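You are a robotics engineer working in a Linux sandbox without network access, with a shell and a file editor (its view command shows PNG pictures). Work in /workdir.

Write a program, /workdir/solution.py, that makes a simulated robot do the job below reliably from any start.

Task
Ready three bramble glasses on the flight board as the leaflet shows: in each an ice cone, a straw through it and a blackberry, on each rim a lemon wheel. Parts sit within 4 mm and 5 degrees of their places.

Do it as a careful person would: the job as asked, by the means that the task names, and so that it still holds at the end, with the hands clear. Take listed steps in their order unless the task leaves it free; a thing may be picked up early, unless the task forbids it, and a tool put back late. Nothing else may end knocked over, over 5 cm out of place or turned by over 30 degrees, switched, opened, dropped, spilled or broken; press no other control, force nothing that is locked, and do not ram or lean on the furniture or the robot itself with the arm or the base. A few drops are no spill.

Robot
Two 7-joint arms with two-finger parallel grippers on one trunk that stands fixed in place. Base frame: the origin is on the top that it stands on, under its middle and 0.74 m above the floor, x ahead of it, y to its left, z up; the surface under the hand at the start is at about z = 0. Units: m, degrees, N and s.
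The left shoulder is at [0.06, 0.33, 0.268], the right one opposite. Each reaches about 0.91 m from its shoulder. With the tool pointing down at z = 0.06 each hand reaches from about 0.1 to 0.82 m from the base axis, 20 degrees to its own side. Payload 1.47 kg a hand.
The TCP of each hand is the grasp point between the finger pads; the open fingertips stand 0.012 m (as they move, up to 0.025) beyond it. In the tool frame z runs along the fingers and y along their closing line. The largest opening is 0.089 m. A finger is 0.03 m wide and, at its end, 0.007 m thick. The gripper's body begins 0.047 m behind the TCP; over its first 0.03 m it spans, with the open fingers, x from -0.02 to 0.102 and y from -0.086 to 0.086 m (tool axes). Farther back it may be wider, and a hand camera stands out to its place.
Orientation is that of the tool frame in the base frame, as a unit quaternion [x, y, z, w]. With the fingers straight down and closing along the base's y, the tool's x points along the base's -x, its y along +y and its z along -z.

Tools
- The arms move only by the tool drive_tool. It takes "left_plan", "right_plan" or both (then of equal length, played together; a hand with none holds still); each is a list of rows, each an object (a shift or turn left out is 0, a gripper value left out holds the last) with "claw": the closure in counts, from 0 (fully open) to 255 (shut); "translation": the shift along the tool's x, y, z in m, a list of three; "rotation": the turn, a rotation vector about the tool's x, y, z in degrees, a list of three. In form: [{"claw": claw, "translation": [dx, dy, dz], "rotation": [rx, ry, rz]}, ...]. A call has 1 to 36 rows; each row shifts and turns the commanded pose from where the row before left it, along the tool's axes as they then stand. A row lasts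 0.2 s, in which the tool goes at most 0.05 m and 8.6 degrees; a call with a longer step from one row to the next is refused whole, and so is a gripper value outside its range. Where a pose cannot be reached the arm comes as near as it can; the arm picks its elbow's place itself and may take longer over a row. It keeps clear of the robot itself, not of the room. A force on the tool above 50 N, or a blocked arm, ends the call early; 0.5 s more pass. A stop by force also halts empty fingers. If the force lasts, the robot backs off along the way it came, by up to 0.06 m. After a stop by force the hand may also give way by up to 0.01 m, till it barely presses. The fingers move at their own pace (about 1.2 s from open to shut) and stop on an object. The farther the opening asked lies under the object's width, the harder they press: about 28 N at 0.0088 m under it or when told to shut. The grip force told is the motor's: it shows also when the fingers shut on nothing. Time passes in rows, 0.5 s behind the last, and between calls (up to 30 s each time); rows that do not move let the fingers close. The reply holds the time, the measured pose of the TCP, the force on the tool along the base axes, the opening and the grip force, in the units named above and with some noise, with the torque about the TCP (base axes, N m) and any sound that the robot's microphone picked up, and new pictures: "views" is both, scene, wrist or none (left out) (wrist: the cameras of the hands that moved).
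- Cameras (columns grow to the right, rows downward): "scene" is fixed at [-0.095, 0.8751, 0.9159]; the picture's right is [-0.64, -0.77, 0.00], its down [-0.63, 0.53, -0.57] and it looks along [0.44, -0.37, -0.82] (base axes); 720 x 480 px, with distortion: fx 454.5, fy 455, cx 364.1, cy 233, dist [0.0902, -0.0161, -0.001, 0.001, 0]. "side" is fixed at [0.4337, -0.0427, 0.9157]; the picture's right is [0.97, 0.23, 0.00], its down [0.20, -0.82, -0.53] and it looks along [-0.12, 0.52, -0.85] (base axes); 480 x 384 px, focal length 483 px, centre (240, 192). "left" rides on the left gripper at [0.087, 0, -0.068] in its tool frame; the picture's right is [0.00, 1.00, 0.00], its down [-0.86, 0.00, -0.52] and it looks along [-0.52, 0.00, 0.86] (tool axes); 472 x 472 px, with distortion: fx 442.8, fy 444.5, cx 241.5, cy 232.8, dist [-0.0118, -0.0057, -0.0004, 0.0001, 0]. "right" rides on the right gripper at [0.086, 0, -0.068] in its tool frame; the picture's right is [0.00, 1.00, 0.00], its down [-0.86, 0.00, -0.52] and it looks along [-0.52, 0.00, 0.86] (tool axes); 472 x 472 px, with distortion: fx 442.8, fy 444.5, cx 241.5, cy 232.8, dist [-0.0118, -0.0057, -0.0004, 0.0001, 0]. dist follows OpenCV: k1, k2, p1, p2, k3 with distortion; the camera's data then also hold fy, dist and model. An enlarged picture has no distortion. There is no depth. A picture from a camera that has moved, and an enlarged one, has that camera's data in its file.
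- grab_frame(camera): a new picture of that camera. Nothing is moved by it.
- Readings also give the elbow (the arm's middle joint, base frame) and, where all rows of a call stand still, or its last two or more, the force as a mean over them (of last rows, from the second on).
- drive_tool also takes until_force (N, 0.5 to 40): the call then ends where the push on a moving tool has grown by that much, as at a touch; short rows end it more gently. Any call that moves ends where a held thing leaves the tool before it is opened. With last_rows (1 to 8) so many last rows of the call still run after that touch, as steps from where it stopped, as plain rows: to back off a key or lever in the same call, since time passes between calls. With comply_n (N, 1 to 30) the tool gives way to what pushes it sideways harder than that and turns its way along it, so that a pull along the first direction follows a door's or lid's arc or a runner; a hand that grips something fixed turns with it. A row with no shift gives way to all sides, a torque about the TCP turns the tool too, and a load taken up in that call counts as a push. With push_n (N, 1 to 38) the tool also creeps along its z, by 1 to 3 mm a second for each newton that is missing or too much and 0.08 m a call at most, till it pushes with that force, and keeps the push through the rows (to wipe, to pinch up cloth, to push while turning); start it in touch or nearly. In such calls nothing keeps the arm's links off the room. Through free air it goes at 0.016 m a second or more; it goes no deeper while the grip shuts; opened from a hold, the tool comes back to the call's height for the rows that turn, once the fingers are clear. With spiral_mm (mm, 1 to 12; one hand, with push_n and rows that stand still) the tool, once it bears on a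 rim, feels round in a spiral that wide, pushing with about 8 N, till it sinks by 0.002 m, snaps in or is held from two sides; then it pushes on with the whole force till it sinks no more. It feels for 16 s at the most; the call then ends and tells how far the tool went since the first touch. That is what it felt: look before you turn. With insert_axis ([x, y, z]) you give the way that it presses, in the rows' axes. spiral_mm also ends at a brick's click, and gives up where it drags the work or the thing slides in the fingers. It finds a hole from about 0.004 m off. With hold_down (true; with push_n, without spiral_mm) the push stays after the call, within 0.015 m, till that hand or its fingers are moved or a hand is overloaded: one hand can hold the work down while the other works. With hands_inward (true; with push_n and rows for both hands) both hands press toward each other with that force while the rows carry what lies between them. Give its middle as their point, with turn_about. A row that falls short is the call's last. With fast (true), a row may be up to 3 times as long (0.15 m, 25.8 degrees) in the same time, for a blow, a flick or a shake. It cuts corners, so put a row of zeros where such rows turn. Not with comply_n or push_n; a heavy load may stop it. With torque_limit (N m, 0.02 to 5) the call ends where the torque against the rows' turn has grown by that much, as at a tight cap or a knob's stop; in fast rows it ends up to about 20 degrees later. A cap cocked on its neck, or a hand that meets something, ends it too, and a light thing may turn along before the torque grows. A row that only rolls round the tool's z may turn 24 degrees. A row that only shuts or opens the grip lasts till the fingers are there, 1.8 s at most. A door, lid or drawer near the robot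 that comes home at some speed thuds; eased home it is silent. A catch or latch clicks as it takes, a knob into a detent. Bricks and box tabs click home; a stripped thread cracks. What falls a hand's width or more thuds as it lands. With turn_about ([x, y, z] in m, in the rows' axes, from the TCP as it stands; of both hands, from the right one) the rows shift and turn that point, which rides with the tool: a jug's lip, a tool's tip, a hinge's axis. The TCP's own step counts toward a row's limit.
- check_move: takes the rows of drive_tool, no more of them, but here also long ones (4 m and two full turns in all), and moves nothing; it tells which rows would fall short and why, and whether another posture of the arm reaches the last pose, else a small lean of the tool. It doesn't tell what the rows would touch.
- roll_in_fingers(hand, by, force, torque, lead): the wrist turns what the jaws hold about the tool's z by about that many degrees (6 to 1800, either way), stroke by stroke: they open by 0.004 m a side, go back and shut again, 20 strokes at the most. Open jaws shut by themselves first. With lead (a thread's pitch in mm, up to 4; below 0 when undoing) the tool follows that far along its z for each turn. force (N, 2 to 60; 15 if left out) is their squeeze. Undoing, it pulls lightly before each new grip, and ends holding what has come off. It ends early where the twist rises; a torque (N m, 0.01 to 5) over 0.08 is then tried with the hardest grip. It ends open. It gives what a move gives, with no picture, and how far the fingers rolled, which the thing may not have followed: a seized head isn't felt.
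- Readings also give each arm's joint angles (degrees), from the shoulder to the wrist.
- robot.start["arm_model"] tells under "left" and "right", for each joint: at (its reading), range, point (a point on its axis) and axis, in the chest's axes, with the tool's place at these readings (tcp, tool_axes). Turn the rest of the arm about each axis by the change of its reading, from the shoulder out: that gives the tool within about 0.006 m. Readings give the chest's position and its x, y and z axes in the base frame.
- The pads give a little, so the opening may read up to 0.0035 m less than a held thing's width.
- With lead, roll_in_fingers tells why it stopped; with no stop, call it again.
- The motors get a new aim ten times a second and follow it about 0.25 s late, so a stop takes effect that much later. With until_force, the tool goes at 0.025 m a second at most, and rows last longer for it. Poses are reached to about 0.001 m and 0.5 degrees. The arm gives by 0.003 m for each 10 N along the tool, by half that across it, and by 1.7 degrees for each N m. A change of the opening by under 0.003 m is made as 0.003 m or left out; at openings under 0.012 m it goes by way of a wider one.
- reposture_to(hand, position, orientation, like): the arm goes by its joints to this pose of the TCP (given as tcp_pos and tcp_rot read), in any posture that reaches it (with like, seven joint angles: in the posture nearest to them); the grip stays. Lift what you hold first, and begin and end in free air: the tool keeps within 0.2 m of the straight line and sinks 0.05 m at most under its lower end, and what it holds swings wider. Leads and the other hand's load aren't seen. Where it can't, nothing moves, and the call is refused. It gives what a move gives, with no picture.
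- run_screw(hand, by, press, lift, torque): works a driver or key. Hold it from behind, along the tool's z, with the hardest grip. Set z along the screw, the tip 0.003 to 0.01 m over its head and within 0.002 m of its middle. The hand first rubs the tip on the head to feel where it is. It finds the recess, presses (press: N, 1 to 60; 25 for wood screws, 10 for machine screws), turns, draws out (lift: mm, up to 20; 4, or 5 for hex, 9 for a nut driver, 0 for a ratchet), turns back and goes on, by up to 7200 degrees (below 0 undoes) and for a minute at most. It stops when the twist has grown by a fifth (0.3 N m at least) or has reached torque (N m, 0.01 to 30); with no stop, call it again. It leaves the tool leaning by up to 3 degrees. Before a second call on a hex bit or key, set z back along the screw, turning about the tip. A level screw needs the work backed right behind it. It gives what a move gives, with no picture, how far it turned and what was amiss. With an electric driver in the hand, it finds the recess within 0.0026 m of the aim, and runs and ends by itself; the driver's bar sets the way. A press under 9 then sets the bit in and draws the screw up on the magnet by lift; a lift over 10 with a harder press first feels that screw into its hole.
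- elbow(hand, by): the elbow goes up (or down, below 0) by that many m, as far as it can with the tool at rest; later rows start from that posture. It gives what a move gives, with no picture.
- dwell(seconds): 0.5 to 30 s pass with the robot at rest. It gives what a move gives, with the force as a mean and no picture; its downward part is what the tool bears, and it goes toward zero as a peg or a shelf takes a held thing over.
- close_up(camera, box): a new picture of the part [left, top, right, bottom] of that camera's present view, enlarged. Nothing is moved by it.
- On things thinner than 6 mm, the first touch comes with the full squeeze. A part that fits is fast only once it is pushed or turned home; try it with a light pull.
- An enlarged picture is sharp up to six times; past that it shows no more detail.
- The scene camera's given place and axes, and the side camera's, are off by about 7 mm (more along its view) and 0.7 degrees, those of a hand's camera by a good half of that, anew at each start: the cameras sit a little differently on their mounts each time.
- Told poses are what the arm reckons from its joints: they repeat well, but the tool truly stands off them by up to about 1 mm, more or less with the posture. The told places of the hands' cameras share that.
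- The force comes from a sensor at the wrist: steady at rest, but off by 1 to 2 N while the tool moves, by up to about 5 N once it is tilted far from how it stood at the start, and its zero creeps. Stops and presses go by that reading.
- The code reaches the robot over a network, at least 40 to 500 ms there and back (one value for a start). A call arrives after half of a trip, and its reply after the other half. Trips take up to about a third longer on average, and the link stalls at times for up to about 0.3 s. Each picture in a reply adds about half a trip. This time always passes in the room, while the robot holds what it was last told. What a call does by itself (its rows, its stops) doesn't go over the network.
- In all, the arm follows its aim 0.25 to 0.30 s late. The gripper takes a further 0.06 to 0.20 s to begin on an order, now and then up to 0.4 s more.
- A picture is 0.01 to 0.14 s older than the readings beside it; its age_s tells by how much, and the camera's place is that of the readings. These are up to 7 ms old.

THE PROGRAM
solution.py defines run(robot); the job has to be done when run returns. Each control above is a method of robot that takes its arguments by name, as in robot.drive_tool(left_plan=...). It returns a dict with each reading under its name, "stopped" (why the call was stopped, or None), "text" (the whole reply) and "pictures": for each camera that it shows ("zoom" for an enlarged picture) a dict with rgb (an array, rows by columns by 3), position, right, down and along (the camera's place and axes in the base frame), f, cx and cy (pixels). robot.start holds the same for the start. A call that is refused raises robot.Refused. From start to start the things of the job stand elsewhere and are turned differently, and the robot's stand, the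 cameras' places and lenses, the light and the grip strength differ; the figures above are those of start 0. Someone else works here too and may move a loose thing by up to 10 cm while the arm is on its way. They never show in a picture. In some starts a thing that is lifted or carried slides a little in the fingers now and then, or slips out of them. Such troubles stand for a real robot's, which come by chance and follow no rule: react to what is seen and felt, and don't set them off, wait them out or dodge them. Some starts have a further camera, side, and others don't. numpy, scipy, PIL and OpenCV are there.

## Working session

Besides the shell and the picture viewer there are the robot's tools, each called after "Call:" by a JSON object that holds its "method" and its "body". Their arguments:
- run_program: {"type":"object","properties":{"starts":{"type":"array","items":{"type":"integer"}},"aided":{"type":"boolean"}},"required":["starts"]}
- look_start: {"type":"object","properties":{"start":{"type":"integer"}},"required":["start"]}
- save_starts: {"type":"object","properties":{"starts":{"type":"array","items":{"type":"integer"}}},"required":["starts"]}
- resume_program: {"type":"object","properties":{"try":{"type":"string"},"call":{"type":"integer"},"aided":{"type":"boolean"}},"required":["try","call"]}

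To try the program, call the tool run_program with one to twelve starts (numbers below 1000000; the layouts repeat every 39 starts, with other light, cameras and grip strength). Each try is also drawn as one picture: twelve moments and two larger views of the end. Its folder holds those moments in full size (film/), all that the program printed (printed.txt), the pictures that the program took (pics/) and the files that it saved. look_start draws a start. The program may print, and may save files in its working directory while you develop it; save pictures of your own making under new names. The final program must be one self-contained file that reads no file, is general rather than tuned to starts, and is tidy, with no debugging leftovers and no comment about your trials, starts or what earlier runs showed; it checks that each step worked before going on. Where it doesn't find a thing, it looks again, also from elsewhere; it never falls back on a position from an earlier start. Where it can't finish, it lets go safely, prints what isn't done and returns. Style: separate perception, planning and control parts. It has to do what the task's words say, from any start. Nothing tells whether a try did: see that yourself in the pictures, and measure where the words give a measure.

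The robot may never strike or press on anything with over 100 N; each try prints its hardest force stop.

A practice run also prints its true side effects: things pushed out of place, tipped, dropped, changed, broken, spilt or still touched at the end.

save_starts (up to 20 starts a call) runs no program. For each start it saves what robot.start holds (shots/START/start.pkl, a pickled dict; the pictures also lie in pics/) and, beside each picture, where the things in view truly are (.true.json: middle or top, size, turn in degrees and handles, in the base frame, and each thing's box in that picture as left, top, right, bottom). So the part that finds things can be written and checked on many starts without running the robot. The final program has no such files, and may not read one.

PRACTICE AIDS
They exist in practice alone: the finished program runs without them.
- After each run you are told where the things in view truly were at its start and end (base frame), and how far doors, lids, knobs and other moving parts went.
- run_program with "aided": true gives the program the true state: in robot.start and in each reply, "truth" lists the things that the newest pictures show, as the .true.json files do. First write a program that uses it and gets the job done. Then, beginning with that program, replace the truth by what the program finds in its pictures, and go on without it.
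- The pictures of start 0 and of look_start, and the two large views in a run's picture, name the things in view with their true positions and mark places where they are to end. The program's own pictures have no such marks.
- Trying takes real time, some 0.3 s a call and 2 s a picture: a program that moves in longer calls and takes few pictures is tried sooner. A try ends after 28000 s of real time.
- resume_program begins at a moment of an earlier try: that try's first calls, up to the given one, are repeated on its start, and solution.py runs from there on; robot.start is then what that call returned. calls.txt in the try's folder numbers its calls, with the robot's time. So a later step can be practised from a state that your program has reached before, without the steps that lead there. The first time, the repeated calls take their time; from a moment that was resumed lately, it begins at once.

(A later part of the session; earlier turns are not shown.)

```bash
cd /workdir && ls && wc -l parts/* dev/*.py && cat parts/00_head.py parts/10_geometry.py parts/20_view.py parts/21_room.py
```

```text
dev
parts
pics
runs
shots
solution.py
start0
    52 parts/00_head.py
   115 parts/10_geometry.py
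    35 parts/20_view.py
    23 parts/21_room.py
   309 parts/30_planning.py
   101 parts/35_handling.py
   122 parts/40_control.py
    32 dev/base.py
     5 dev/build.py
    23 dev/cam.py
    34 dev/carve.py
   102 dev/exp1.py
    81 dev/exp2.py
    25 dev/exp3.py
    26 dev/exp4.py
    15 dev/exp4h.py
    32 dev/feas.py
    35 dev/fit2.py
    24 dev/fitself.py
   144 dev/job_aided.py
    57 dev/kin.py
    16 dev/kin0.py
    28 dev/lay.py
    37 dev/meas.py
    14 dev/mont.py
    24 dev/ov.py
    48 dev/plantest.py
    21 dev/room.py
   757 dev/sol.py
    11 dev/summ.py
    16 dev/t.py
  2364 total
"""Readies three bramble glasses on the flight board, in the order that the leaflet shows.

Parts of this file: measures, geometry, perception, planning, control, and the job itself.
Lengths are in m, angles in rad unless a name says otherwise; places are in the base frame.
"""
from dataclasses import dataclass, replace

import cv2
import numpy as np
from scipy import ndimage
from scipy.optimize import least_squares
from scipy.spatial.transform import Rotation

# ======================================================================================
# Measures of the parts, and their places according to the leaflet
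# ======================================================================================

BOARD_LENGTH, BOARD_WIDTH, BOARD_TOP = 0.33, 0.11, 0.018
SEAT_PITCH, SEAT_RADIUS, SEAT_FLOOR = 0.11, 0.0372, 0.011
GLASS_HEIGHT, GLASS_RADIUS, RIM_RADIUS, GLASS_FLOOR = 0.096, 0.041, 0.0396, 0.015
CONE_HEIGHT, CONE_FOOT_RADIUS, CONE_TOP_RADIUS, FUNNEL_RADIUS = 0.1, 0.028, 0.0108, 0.0062
STRAW_LENGTH, STRAW_RADIUS = 0.16, 0.003
WHEEL_RADIUS, WHEEL_THICKNESS, SLOT_END = 0.021, 0.007, 0.002
BERRY_AXES = np.array([0.011, 0.0095, 0.009])

RIM_HEIGHT = SEAT_FLOOR + GLASS_HEIGHT      # of a seated glass


@dataclass(frozen=True, eq=False)
class Kind:
    """A kind of part. Its own z is up when it stands; the origin is its middle."""
    name: str
    stock_height: float     # of its middle, where it is laid out
    final_height: float     # of its middle, when it is in place
    offset: float           # of its place from the glass's axis
    bearing: float          # of its place, from the board's long axis
    posts: tuple            # upright cylinders that cover it: x, radius, top
    balls: tuple            # balls that cover it: x, z, radius


GLASS = Kind("glass", 0.048, 0.059, 0.0, 0.0, ((0, 0.041, 0.048),), ((0, -0.026, 0.043), (0, 0.026, 0.046)))
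CONE = Kind("ice cone", 0.054, 0.076, 0.0, 0.0,
            ((0, 0.0125, 0.05), (0, 0.0155, 0.04), (0, 0.021, 0.022), (0, 0.029, -0.01)),
            ((0, -0.037, 0.031), (0, 0, 0.024), (0, 0.035, 0.017)))
STRAW = Kind("straw", 0.088, 0.106, 0.0, 0.0, ((0, 0.004, 0.08),),
             tuple((0, z, 0.005) for z in np.arange(-0.077, 0.08, 0.014)))
WHEEL = Kind("lemon wheel", 0.032, 0.105, RIM_RADIUS, np.radians(34.4),
             tuple((x, 0.005, top) for x, top in ((-0.017, 0.015), (-0.008, 0.021), (0, 0.021), (0.008, 0.021),
                                                  (0.017, 0.015))), ((0, 0, 0.021),))
BERRY = Kind("blackberry", 0.013, 0.085, 0.027, np.radians(241.5), ((0, 0.011, 0.009),), ((0, 0, 0.011),))
KINDS = (GLASS, CONE, STRAW, WHEEL, BERRY)      # in the leaflet's order

# ======================================================================================
# Geometry
# ======================================================================================

UP = np.array([0.0, 0.0, 1.0])


def plane_rotation(angle, i, j):
    angle = np.asarray(angle, float)
    m = np.zeros(angle.shape + (3, 3))
    m[..., 3 - i - j, 3 - i - j] = 1
    m[..., i, i] = m[..., j, j] = np.cos(angle)
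    m[..., j, i] = np.sin(angle)
    m[..., i, j] = -np.sin(angle)
    return m


def rot_y(angle):
    return plane_rotation(angle, 2, 0)


def rot_z(angle):
    return plane_rotation(angle, 0, 1)


def rotvec_of(matrix):
    return Rotation.from_matrix(matrix).as_rotvec()


def matrix_of(rotvec):
    return Rotation.from_rotvec(rotvec).as_matrix()


def wrap(angle, period=2 * np.pi):
    return (angle + period / 2) % period - period / 2


def unit(v):
    return v / np.linalg.norm(v, axis=-1, keepdims=True)


def heading(angle):
    """The level unit vector(s) at this bearing."""
    return np.stack([np.cos(angle), np.sin(angle), np.zeros_like(angle, float)], -1)


def bearing(v):
    return np.arctan2(v[..., 1], v[..., 0])


def at_height(point, z):
    return np.array([point[0], point[1], z])


def level_distance(a, b):
    return float(np.hypot(a[0] - b[0], a[1] - b[1]))


def tool_axes(camera_bearing, lean=0.0):
    """Fingers down, the camera toward `camera_bearing`, the wrist leaning that way by `lean`."""
    return rot_z(camera_bearing) @ rot_y(lean) @ np.diag([1.0, -1.0, -1.0])


@dataclass(eq=False)
class Pose:
    pos: np.ndarray
    rot: np.ndarray

    def __matmul__(self, other):
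        return Pose(self.pos + self.rot @ other.pos, self.rot @ other.rot)

    def inverse(self):
        return Pose(-self.pos @ self.rot, self.rot.T)

    def apply(self, points):
        return self.pos + np.asarray(points) @ self.rot.T

    def shifted(self, by):
        return Pose(self.pos + by, self.rot)

    @property
    def yaw(self):
        return float(bearing(self.rot[:, 0]))

    @property
    def tilt(self):
        return float(np.arccos(np.clip(self.rot[2, 2], -1, 1)))


def standing(pos, yaw=0.0):
    return Pose(np.asarray(pos, float), rot_z(yaw))


@dataclass(eq=False)
class Part:
    kind: Kind
    pose: Pose

    @property
    def pos(self):
        return self.pose.pos

    def balls(self):
        shape = np.array(self.kind.balls)
        return np.c_[self.pose.apply(shape[:, [0, 0, 1]] * [1, 0, 1]), shape[:, 2]]

    def posts(self):
        if self.pose.tilt > 0.2:
            balls = self.balls()
            return np.c_[balls[:, :2], balls[:, 3], balls[:, 2] + balls[:, 3]]
        shape = np.array(self.kind.posts)
        tops = self.pose.apply(shape[:, [0, 0, 2]] * [1, 0, 1])
        return np.c_[tops[:, :2], shape[:, 1], tops[:, 2]]


# ======================================================================================
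# Perception: pictures
# ======================================================================================

class View:
    """A picture with its camera. `mount` (shift and rotation vector, tool axes) corrects a hand camera's place."""

    def __init__(self, picture, tool, opening, mount=np.zeros(6)):
        self.picture, self.tool, self.opening = picture, tool, opening
        self.rgb = np.asarray(picture["rgb"])
        self.focal = np.array([picture["f"], picture.get("fy", picture["f"])])
        self.centre = np.array([picture["cx"], picture["cy"]])
        self.dist = np.array(picture.get("dist", np.zeros(5)), float)
        told_axes = np.array([picture["right"], picture["down"], picture["along"]]).T
        self.pos = np.array(picture["position"]) + tool.rot @ mount[:3]
        self.axes = matrix_of(tool.rot @ mount[3:]) @ told_axes

    def remounted(self, mount):
        return View(self.picture, self.tool, self.opening, mount)

    def depth(self, points):
        return (points - self.pos) @ self.axes[:, 2]

    def project(self, points):
        local = (points - self.pos) @ self.axes
        plain = np.clip(local[..., :2] / np.maximum(local[..., 2:], 1e-3), -1.5, 1.5)
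        x, y = plain[..., 0], plain[..., 1]
        k1, k2, p1, p2, _ = self.dist
        r2 = x * x + y * y
        scale = 1 + k1 * r2 + k2 * r2 * r2
        bent = np.stack([x * scale + 2 * p1 * x * y + p2 * (r2 + 2 * x * x),
                         y * scale + p1 * (r2 + 2 * y * y) + 2 * p2 * x * y], -1)
        return self.centre + self.focal * bent


class Room:
    """The free part of the table, as far as it was seen: the side wall, the easels, the back wall."""
    EASEL_SLOPE, EASEL_TOP, CLUTTER_TOP, HOLDER_TOP = 0.57, 0.3, 0.19, 0.03
    YS = np.arange(-1.0, 1.3, 0.01)

    def __init__(self):
        self.wall_y = 0.48
        self.back_x = 0.66
        self.free_x = np.full(len(self.YS), 0.47)   # for each y, how far ahead the table is bare
        self.clutter_y = 2.0                        # to the right of this, unknown things may stand

    def gap(self, centres, radii):
        """The least gap (n) between balls (n, k, 3) and the room. Only thin parts may come down to the table."""
        x, y, z = centres[..., 0], centres[..., 1], centres[..., 2]
        column = np.clip(np.round((y - self.YS[0]) / 0.01).astype(int), 0, len(self.YS) - 1)
        free_x = ndimage.minimum_filter1d(self.free_x, 7)[column]
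        easel = np.maximum((free_x + self.EASEL_SLOPE * z - x) / np.hypot(1, self.EASEL_SLOPE), z - self.EASEL_TOP)
        clutter = np.maximum(y - self.clutter_y, z - self.CLUTTER_TOP)
        floor = z - np.where(radii >= 0.02, self.HOLDER_TOP, -0.03)
        gap = np.min([self.wall_y - y, self.back_x - x, easel, clutter, floor], 0)
        return (gap - radii).min(-1)
```

```bash
cd /workdir && cat parts/30_planning.py parts/35_handling.py
```

```text
# ======================================================================================
# Planning: the arm's kinematics, its clearance, postures and routes
# ======================================================================================

SHOULDER = {"left": np.array([0.06, 0.33, 0.268]), "right": np.array([0.06, -0.33, 0.268])}
MIRROR = {"left": np.array([1.0, -1.0, 1.0]), "right": np.ones(3)}
JOINT_SIGN = {"left": np.array([-1.0, 1, -1, 1, -1, 1, -1]), "right": np.ones(7)}
JOINT_LOW = np.radians([-175, -116, -175, 30, -175, -95, -175])
JOINT_HIGH = np.radians([175, 118, 175, 181, 175, 178, 175])
UPPER_ARM = np.array([0.0525, 0.0, 0.293])
FOREARM = np.array([-0.0775, 0.0, 0.3425])
WRIST_TO_TCP = np.array([-0.076, 0.0, 0.247])
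CAMERA_IN_TOOL = np.array([0.087, 0.0, -0.068])
CAMERA_SLANT = np.radians(31.1)
FULL_OPENING = 0.0888
COLUMN_RADIUS, COLUMN_TOP = 0.066, 0.31

# Balls that cover the right arm's links: link, centre in the link's frame, radius.
ARM_BALLS = np.array([
    [1, 0, .066, .04, .055], [1, 0, .062, .11, .055], [1, 0, 0, .16, .05],
    [2, 0, 0, .22, .052], [2, .0525, .01, .293, .056],
    [3, 0, -.072, 0, .05], [3, -.035, -.072, .045, .048], [3, -.07, -.066, .09, .048],
    [3, -.0775, 0, .1, .047], [3, -.0775, 0, .145, .045], [3, -.0775, 0, .19, .044],
    [4, 0, -.025, -.12, .037], [4, 0, -.055, -.08, .035], [4, 0, -.06, -.04, .035], [4, 0, -.06, 0, .038],
    [5, 0, 0, 0, .042], [5, -.076, 0, -.02, .044], [5, -.076, 0, .025, .042], [5, -.076, 0, .07, .042]])
ARM_LINKS = ARM_BALLS[:, 0].astype(int)
MAST_BALLS = np.array([[0.05, 0, 0.06, 0.04], [0, 0, 0.04, 0.055], [-0.12, 0, 0.78, 0.12]]
                      + [[-0.2 * z + 0.01, 0, z, 0.04] for z in np.arange(0.1, 0.72, 0.05)])


def fingertip_reach(opening):
    """How far the fingertips stand beyond the TCP at this opening."""
    swing = (opening / 2 - 0.0095) / 0.055
    return 0.025 - 0.055 * (1 - np.sqrt(1 - swing ** 2))


def hand_balls(opening):
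    """Balls (x, y, z, radius in the tool frame) that cover the hand at this opening."""
    half, tip, share = opening / 2, fingertip_reach(opening), opening / FULL_OPENING
    joint = np.array([0, half + 0.012, tip - 0.048])
    knuckle = np.array([0, 0.048 + 0.032 * share, -0.039 - 0.031 * share ** 1.3])
    finger = ([[x, half + 0.0035, tip - 0.005, 0.005] for x in (-0.011, 0, 0.011)]
              + [[x, half + 0.006, tip - d, 0.008] for x in (-0.008, 0.008) for d in (0.018, 0.032)]
              + [[*joint, 0.014], [*(joint + knuckle) / 2, 0.011], [*knuckle, 0.011]]
              + [[x, 0.042, -0.058, 0.012] for x in (-0.009, 0.017)]
              + [[0.004, 0.026, -0.072, 0.026], [0, 0.02, -0.105, 0.034], [0, 0.012, -0.14, 0.038]])
    middle = [[0.004, 0, -0.071, 0.025], [-0.043, 0, -0.092, 0.021], [-0.043, 0, -0.11, 0.021],
              [0.091, 0, -0.083, 0.02], [0.05, 0, -0.115, 0.011], [0.068, 0, -0.104, 0.011]]
    return np.vstack([finger, np.array(finger) * [1, -1, 1, 1], middle])


def link_frames(side, q):
    """Origins (..., 7, 3) and axes (..., 7, 3, 3) of the links; the last is the tool."""
    q = np.asarray(q) * JOINT_SIGN[side]
    axes, r = [], np.eye(3)
    for k in range(7):
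        r = r @ (rot_y(q[..., k]) if k % 2 else rot_z(q[..., k] + np.pi * (k == 6)))
        axes.append(r)
    shoulder = np.broadcast_to(SHOULDER[side], q.shape[:-1] + (3,))
    elbow = shoulder + axes[2] @ UPPER_ARM
    wrist = elbow + axes[3] @ FOREARM
    tcp = wrist + axes[5] @ WRIST_TO_TCP
    return np.stack([shoulder] * 3 + [elbow, wrist, wrist, tcp], -2), np.stack(axes, -3)


def postures(side, pos, rot):
    """Joint angles (n, 7) that put the tool at this pose, one set for each few degrees of wrist roll."""
    q7 = np.radians(np.arange(-168.0, 169.0, 4.0))
    r6 = rot @ rot_z(-q7 - np.pi)
    reach = pos - r6 @ WRIST_TO_TCP - SHOULDER[side]
    a, b = np.linalg.norm(UPPER_ARM), np.linalg.norm(FOREARM)
    found = []
    with np.errstate(invalid="ignore"):
        q4 = (np.arccos(((reach ** 2).sum(1) - a * a - b * b) / (2 * a * b))
              + np.arctan2(UPPER_ARM[0], UPPER_ARM[2]) - np.arctan2(FOREARM[0], FOREARM[2]))
        d4 = rot_y(-q4) @ UPPER_ARM + FOREARM
        d6 = np.einsum("nji,nj->ni", r6, reach)
        spread = np.arccos(d4[:, 2] / np.hypot(d6[:, 0], d6[:, 2]))
        for q6 in -np.arctan2(d6[:, 0], d6[:, 2]) + np.array([spread, -spread]):
            d5 = np.einsum("nij,nj->ni", rot_y(q6), d6)
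            q5 = np.arctan2(0, d4[:, 0]) - bearing(d5)
            r3 = r6 @ rot_y(-q6) @ rot_z(-q5) @ rot_y(-q4)
            for s in (1, -1):
                q1 = np.arctan2(s * r3[:, 1, 2], s * r3[:, 0, 2])
                q2 = s * np.arccos(np.clip(r3[:, 2, 2], -1, 1))
                q3 = np.arctan2(s * r3[:, 2, 1], -s * r3[:, 2, 0])
                found.append(np.stack([q1, q2, q3, q4, wrap(q5), wrap(q6), q7], 1))
    q = np.concatenate(found) * JOINT_SIGN[side]
    return q[joint_margin(q) > 0]


def joint_margin(q):
    return np.minimum(q - JOINT_LOW, JOINT_HIGH - q).min(-1)


def follow(side, q, pos, rot, steps):
    """Postures (steps, n, 7) that the arm's own control takes along straight lines to the poses."""
    origins, axes = link_frames(side, q)
    start, turn = origins[:, 6], rotvec_of(rot @ axes[:, 6].swapaxes(1, 2))
    first, path = axes[:, 6], []
    for share in np.arange(1, steps + 1) / steps:
        for _ in range(2):
            origins, axes = link_frames(side, q)
            joint_axes = np.stack([axes[:, k, :, 2 - k % 2] for k in range(7)], 1) * JOINT_SIGN[side][:, None]
            jacobian = np.concatenate([np.cross(joint_axes, origins[:, 6:] - origins), joint_axes], 2)
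            error = np.hstack([start + share * (pos - start) - origins[:, 6],
                               rotvec_of(matrix_of(share * turn) @ first @ axes[:, 6].swapaxes(1, 2))])
            normal = jacobian.swapaxes(1, 2) @ jacobian + 1e-6 * np.eye(6)
            q = q + (jacobian @ np.linalg.solve(normal, error[..., None]))[..., 0]
        path.append(q)


def arm_balls(side, q, hand):
    """Centres (n, k, 3) and radii (k) of the balls of the arm and of `hand` in postures q (n, 7)."""
    origins, axes = link_frames(side, q)
    links = origins[:, ARM_LINKS] + np.einsum("nkij,kj->nki", axes[:, ARM_LINKS], ARM_BALLS[:, 1:4] * MIRROR[side])
    tool = origins[:, 6:] + hand[:, :3] @ axes[:, 6].swapaxes(1, 2)
    return np.concatenate([links, tool], 1), np.r_[ARM_BALLS[:, 4], hand[:, 3]]


def ball_gaps(centres, radii, others, other_radii):
    """The least gap (n) between two sets of balls."""
    square = ((centres ** 2).sum(-1)[..., None] + (others ** 2).sum(-1)[..., None, :]
              - 2 * centres @ others.swapaxes(-1, -2))
    return (np.sqrt(np.maximum(square, 0)) - radii[:, None] - other_radii).min((-1, -2))


def post_gaps(centres, radii, posts):
    """The least gap (n) between balls and upright cylinders (x, y, radius, top) that stand on the table."""
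    out = np.hypot(centres[..., 0, None] - posts[:, 0], centres[..., 1, None] - posts[:, 1]) - posts[:, 2]
    over = centres[..., 2, None] - posts[:, 3]
    gap = np.hypot(np.maximum(out, 0), np.maximum(over, 0)) + np.minimum(np.maximum(out, over), 0)
    return (gap.min(-1) - radii).min(-1)


@dataclass
class Space:
    """What one arm has to keep clear of."""
    side: str
    room: "Room"
    posts: np.ndarray       # the job's things, as upright cylinders
    other_arm: np.ndarray   # balls

    def room_gap(self, centres, radii):
        gap = self.room.gap(centres, radii)
        return np.minimum(gap, post_gaps(centres, radii, self.posts)) if len(self.posts) else gap

    def hand_gap(self, pos, rot, hand):
        """Clearance (n) of the hand alone at tool poses (n, 3), (n, 3, 3)."""
        centres = pos[:, None] + hand[:, :3] @ rot.swapaxes(1, 2)
        return np.minimum(self.room_gap(centres, hand[:, 3]), self.column_gap(centres, hand[:, 3]))

    def column_gap(self, centres, radii):
        return post_gaps(centres, radii, np.array([[*s[:2], COLUMN_RADIUS, COLUMN_TOP] for s in SHOULDER.values()]))

    def gap(self, q, hand, links_only=False):
        """Clearance (n) of the whole arm in postures (n, 7); `links_only` leaves out hand against room."""
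        centres, radii = arm_balls(self.side, q, hand)
        link = np.r_[ARM_LINKS, np.full(len(hand), 6)]
        fixed = np.vstack([MAST_BALLS, self.other_arm])

        def pick(mask):
            return centres[:, mask], radii[mask]

        links, outer = pick(link < 6), pick(link >= 3)
        gaps = [self.room_gap(*links) - 0.012, self.column_gap(*outer) + 0.004,
                ball_gaps(*pick(link >= 2), fixed[:, :3], fixed[:, 3]) - 0.01,
                ball_gaps(*pick(link >= 4), *pick(link <= 2)) + 0.002,
                ball_gaps(*pick(link == 6), *pick(link == 3)),
                joint_margin(q) * 0.15 - 0.006]
        if not links_only:
            gaps.append(self.room_gap(*pick(link == 6)))
        return np.min(gaps, 0)


@dataclass
class Stand:
    """A way to work at one place: the tool's axes and its places from above down to the work."""
    rot: np.ndarray
    path: list
    cost: float = 0.0
    posture: np.ndarray = None  # at the path's first place
    note: object = None


def tightness(gap):
    """The cost of a clearance."""
    return np.where(gap > 0, 4 * np.exp(-np.maximum(gap, 0) / 0.008), np.inf)


def awkwardness(side, q, now):
    """The cost of postures: far from the present one, or far from elbow up."""
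    elbow = link_frames(side, q)[0][:, 3]
    return (0.12 * np.abs(q - now).max(1) + 0.04 * np.abs(q - now).sum(1) + 0.1 * q[:, 2] ** 2
            + 0.05 * q[:, 4] ** 2 + 3 * np.maximum(0.45 - elbow[:, 2], 0) + 0.4 * np.maximum(q[:, 6] ** 2 - 6, 0))


def best_stands(space, stands, hand, now, count=4):
    """The stands that the arm can take, each with its best posture and cost, the cheapest first."""
    side, seeds, owner = space.side, [], []
    for k, stand in enumerate(stands):
        places = np.concatenate([np.linspace(a, b, 5) for a, b in zip(stand.path, stand.path[1:] or stand.path)])
        stand.cost += float(tightness(space.hand_gap(places, np.array([stand.rot]), hand).min()))
        q = postures(side, stand.path[-1], stand.rot) if np.isfinite(stand.cost) else []
        if len(q):
            seeds.append(q)
            owner += [k] * len(q)
    if not seeds:
        return []
    q, owner = np.concatenate(seeds), np.array(owner)
    base = np.array([s.cost for s in stands])
    order = np.argsort(base[owner] + awkwardness(side, q, now))
    kept, costs = [], []
    for chunk in np.array_split(order, len(order) // 400 + 1):
        gap = space.gap(q[chunk], hand, links_only=True)
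        kept += list(chunk[gap > 0])
        costs += list((base[owner[chunk]] + awkwardness(side, q[chunk], now) + tightness(gap))[gap > 0])
        if np.sum(np.array(costs) < base[owner[chunk[-1]]] + awkwardness(side, q[chunk[-1:]], now)[0] + 0.3) > 120:
            break
    if not kept:
        return []
    kept = np.array(kept)[np.argsort(costs)[:160]]
    q, owner = q[kept], owner[kept]
    gap = space.gap(q, hand, links_only=True)
    rot = np.array([stands[k].rot for k in owner])
    for i in range(len(stands[0].path) - 2, -1, -1):
        place = np.array([stands[k].path[i] for k in owner])
        path = follow(side, q, place, rot, 6)
        for through in path[1::2]:
            gap = np.minimum(gap, space.gap(through, hand, links_only=True))
        jump = np.abs(np.diff(np.concatenate([q[None], path]), axis=0)).max((0, 2))
        q = path[-1]
        gap[(jump > 0.35) | (np.linalg.norm(link_frames(side, q)[0][:, 6] - place, axis=1) > 0.001)] = -1
    cost = base[owner] + awkwardness(side, q, now) + tightness(gap)
    chosen = {}
    for i in np.argsort(cost):
        if np.isfinite(cost[i]) and owner[i] not in chosen and len(chosen) < count:
            stand = stands[owner[i]]
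            chosen[owner[i]] = Stand(stand.rot, stand.path, float(cost[i]), q[i], stand.note)
    return list(chosen.values())


def plan_route(space, start, goal, hand):
    """Postures to pass through from start to goal (the last one), straight in the joints; None if none is found."""
    ends = np.array([start, goal])
    end_gaps = space.gap(ends, hand)

    def clear(a, b, margin):
        q = np.linspace(a, b, int(np.abs(b - a).max() / 0.04) + 2)
        to_ends = np.abs(q[:, None] - ends).max(2)
        need = np.minimum(margin, (end_gaps - 0.003 + 0.02 * to_ends).min(1))
        coarse = slice(None, None, 5)
        return (space.gap(q[coarse], hand) > need[coarse]).all() and (space.gap(q, hand) > need).all()

    def shortened(route, margin):
        out, i = [], 0
        while i < len(route) - 1:
            i = next(j for j in range(len(route) - 1, i, -1) if j == i + 1 or clear(route[i], route[j], margin))
            out.append(route[i])
        return out

    rng = np.random.default_rng(0)
    origins, axes = link_frames(space.side, ends)
    raised = [follow(space.side, ends, origins[:, 6] + rise * UP, axes[:, 6], 6)[-1] for rise in (0.06, 0.14)]
    for margin in (0.025, 0.012):
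        for via in [[]] + [[r[0]] for r in raised] + [[r[1]] for r in raised] + [list(r) for r in raised]:
            route = [start] + via + [goal]
            if all(clear(a, b, margin) for a, b in zip(route, route[1:])):
                return route[1:]
        trees = [[(start, None)], [(goal, None)]]
        for attempt in range(300):
            spread = 0.25 + attempt / 250
            samples = start + rng.uniform(-0.1, 1.1, (24, 1)) * (goal - start) + rng.normal(0, spread, (24, 7))
            samples = samples[(space.gap(samples, hand) > margin + 0.005)
                              & (link_frames(space.side, samples)[1][:, 6, 2, 2] < -0.6)]
            if not len(samples):
                continue
            joined = []
            for tree in trees:
                near = np.argsort([np.linalg.norm(node - samples[0]) for node, _ in tree])[:2]
                parent = next((i for i in near if clear(tree[i][0], samples[0], margin)), None)
                if parent is not None:
                    tree.append((samples[0], parent))
                    joined.append(tree)
            if len(joined) == 2:
                halves = []
                for tree in trees:
                    half, i = [], len(tree) - 1
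                    while i is not None:
                        half.append(tree[i][0])
                        i = tree[i][1]
                    halves.append(half)
                return shortened(halves[0][::-1] + halves[1][1:], margin)
    return None


def hops(side, start, goal):
    """A straight joint move cut into pieces over which the tool keeps near a straight line."""
    for count in range(1, 9):
        q = np.linspace(start, goal, 8 * count + 1)
        tcp = link_frames(side, q)[0][:, 6]
        pieces = [tcp[8 * k:8 * k + 9] for k in range(count)]
        if all(np.linalg.norm(p - np.linspace(p[0], p[-1], 9), axis=1).max() < 0.09
               and p[:, 2].min() > min(p[0, 2], p[-1, 2]) - 0.025 for p in pieces):
            break
    return list(q[8::8])


@dataclass(frozen=True)
class Grip:
    """How the fingers take a kind of part."""
    height: float       # of the point that the pads cover, in the part's frame
    bite: float         # how far the fingertips reach past that point
    wide: float         # the opening on the way in
    shut: float         # the opening asked for, which sets the squeeze
    holds: tuple        # the openings at which the fingers rest on the part
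    loose: float        # the opening that lets go
    rise: float         # from the pick up to where the hand looks at the part
    descent: float      # from where the hand looks at the place down to it
    leans: tuple        # in degrees, the preferred one first


GRIPS = {
    GLASS: Grip(0.032, 0.012, FULL_OPENING, 0.07, (0.075, 0.084), FULL_OPENING, 0.11, 0.11, (0, -15, 15, -30, 30, -42)),
    CONE: Grip(0.040, 0.013, 0.05, 0.0, (0.022, 0.036), 0.036, 0.11, 0.1, (0, -15, 15, -30, 30)),
    STRAW: Grip(0.065, 0.015, 0.026, 0.0049, (0.0048, 0.0075), 0.016, 0.085, 0.135, (0, -15, 15, -30, 30, -45)),
    WHEEL: Grip(0.0055, 0.0, 0.024, 0.0052, (0.005, 0.009), 0.014, 0.09, 0.06, (0, -15, 15, -30, 30)),
    BERRY: Grip(0.0, 0.004, 0.032, 0.018, (0.0185, 0.025), 0.028, 0.09, 0.06, (0, -15, 15, -30, 30)),
}


def grasp_of(kind, turn, lean):
    """The tool's pose in the part's frame."""
    grip, rot = GRIPS[kind], tool_axes(turn, lean)
    return Pose(grip.height * UP + rot[:, 2] * (grip.bite - fingertip_reach(grip.holds[0])), rot)


def grasp_turns(part):
    """The bearings of the camera, in the part's frame, from which the part can be taken."""
    if part.kind is WHEEL:
        return np.array([0, np.pi])
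    if part.kind is BERRY:
        return np.array([0.5, -0.5]) * np.pi
    return np.radians(np.arange(0.0, 360, 15))


def final_poses(kind, centre, board_yaw):
    """The poses that the leaflet allows for a part in the glass whose axis is at `centre`."""
    direction = board_yaw + kind.bearing
    pos = at_height(centre, kind.final_height) + kind.offset * heading(direction)
    if kind is WHEEL:
        return [standing(pos, direction + turn) for turn in (0, np.pi)]
    if kind is BERRY:
        return [standing(pos, direction + turn) for turn in (np.pi / 2, -np.pi / 2)]
    return [standing(pos, direction + turn) for turn in np.radians(np.arange(0.0, 360, 15))]


def release_pose(kind, final):
    """Where a part is let go: the fingers do not fit between cone and glass, so a berry drops the last bit."""
    return final.shifted((RIM_HEIGHT + 0.0055 - kind.final_height) * UP) if kind is BERRY else final


def pick_stands(part, lean):
    stands = []
    for turn in grasp_turns(part):
        grasp = grasp_of(part.kind, turn, lean)
        tool = part.pose @ grasp
        stands.append(Stand(tool.rot, [tool.pos + GRIPS[part.kind].rise * UP, tool.pos], note=grasp))
    return stands


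def place_stands(kind, finals, grasp):
    stands = []
    for final in finals:
        tool = release_pose(kind, final) @ grasp
        stands.append(Stand(tool.rot, [tool.pos + GRIPS[kind].descent * UP, tool.pos], note=final))
    return stands


def plan_pick(part, finals, pick_space, place_space, now):
    """Stands to take the part from, such that it can be put in its place afterwards; the best first."""
    grip, options = GRIPS[part.kind], []
    for rank, lean in enumerate(np.radians(grip.leans)):
        penalty = 0.5 * abs(lean) + 0.02 * rank
        if options and options[0].cost < penalty + 1.2:
            break
        picks = best_stands(pick_space, pick_stands(part, lean), hand_balls(grip.wide), now)
        if not picks:
            continue
        places = best_stands(place_space, place_stands(part.kind, finals, picks[0].note), hand_balls(grip.loose),
                             picks[0].posture, count=1)
        options += [replace(pick, cost=pick.cost + place.cost + penalty) for pick in picks for place in places]
        options.sort(key=lambda stand: stand.cost)
    return options


def look_stands(point, distances, slants=(0.0, 0.25)):
    """Stands from which the camera looks at the point, slanted from the vertical by about `slants`."""
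    stands = []
    for rank, distance in enumerate(distances):
        for slant in slants:
            for turn in np.radians(np.arange(0.0, 360, 30)):
                rot = tool_axes(turn, slant - CAMERA_SLANT)
                along = rot @ [-np.sin(CAMERA_SLANT), 0, np.cos(CAMERA_SLANT)]
                place = point - distance * along - rot @ CAMERA_IN_TOOL
                stands.append(Stand(rot, [place], cost=0.5 * rank + 2 * abs(slant - slants[0])))
    return stands
```

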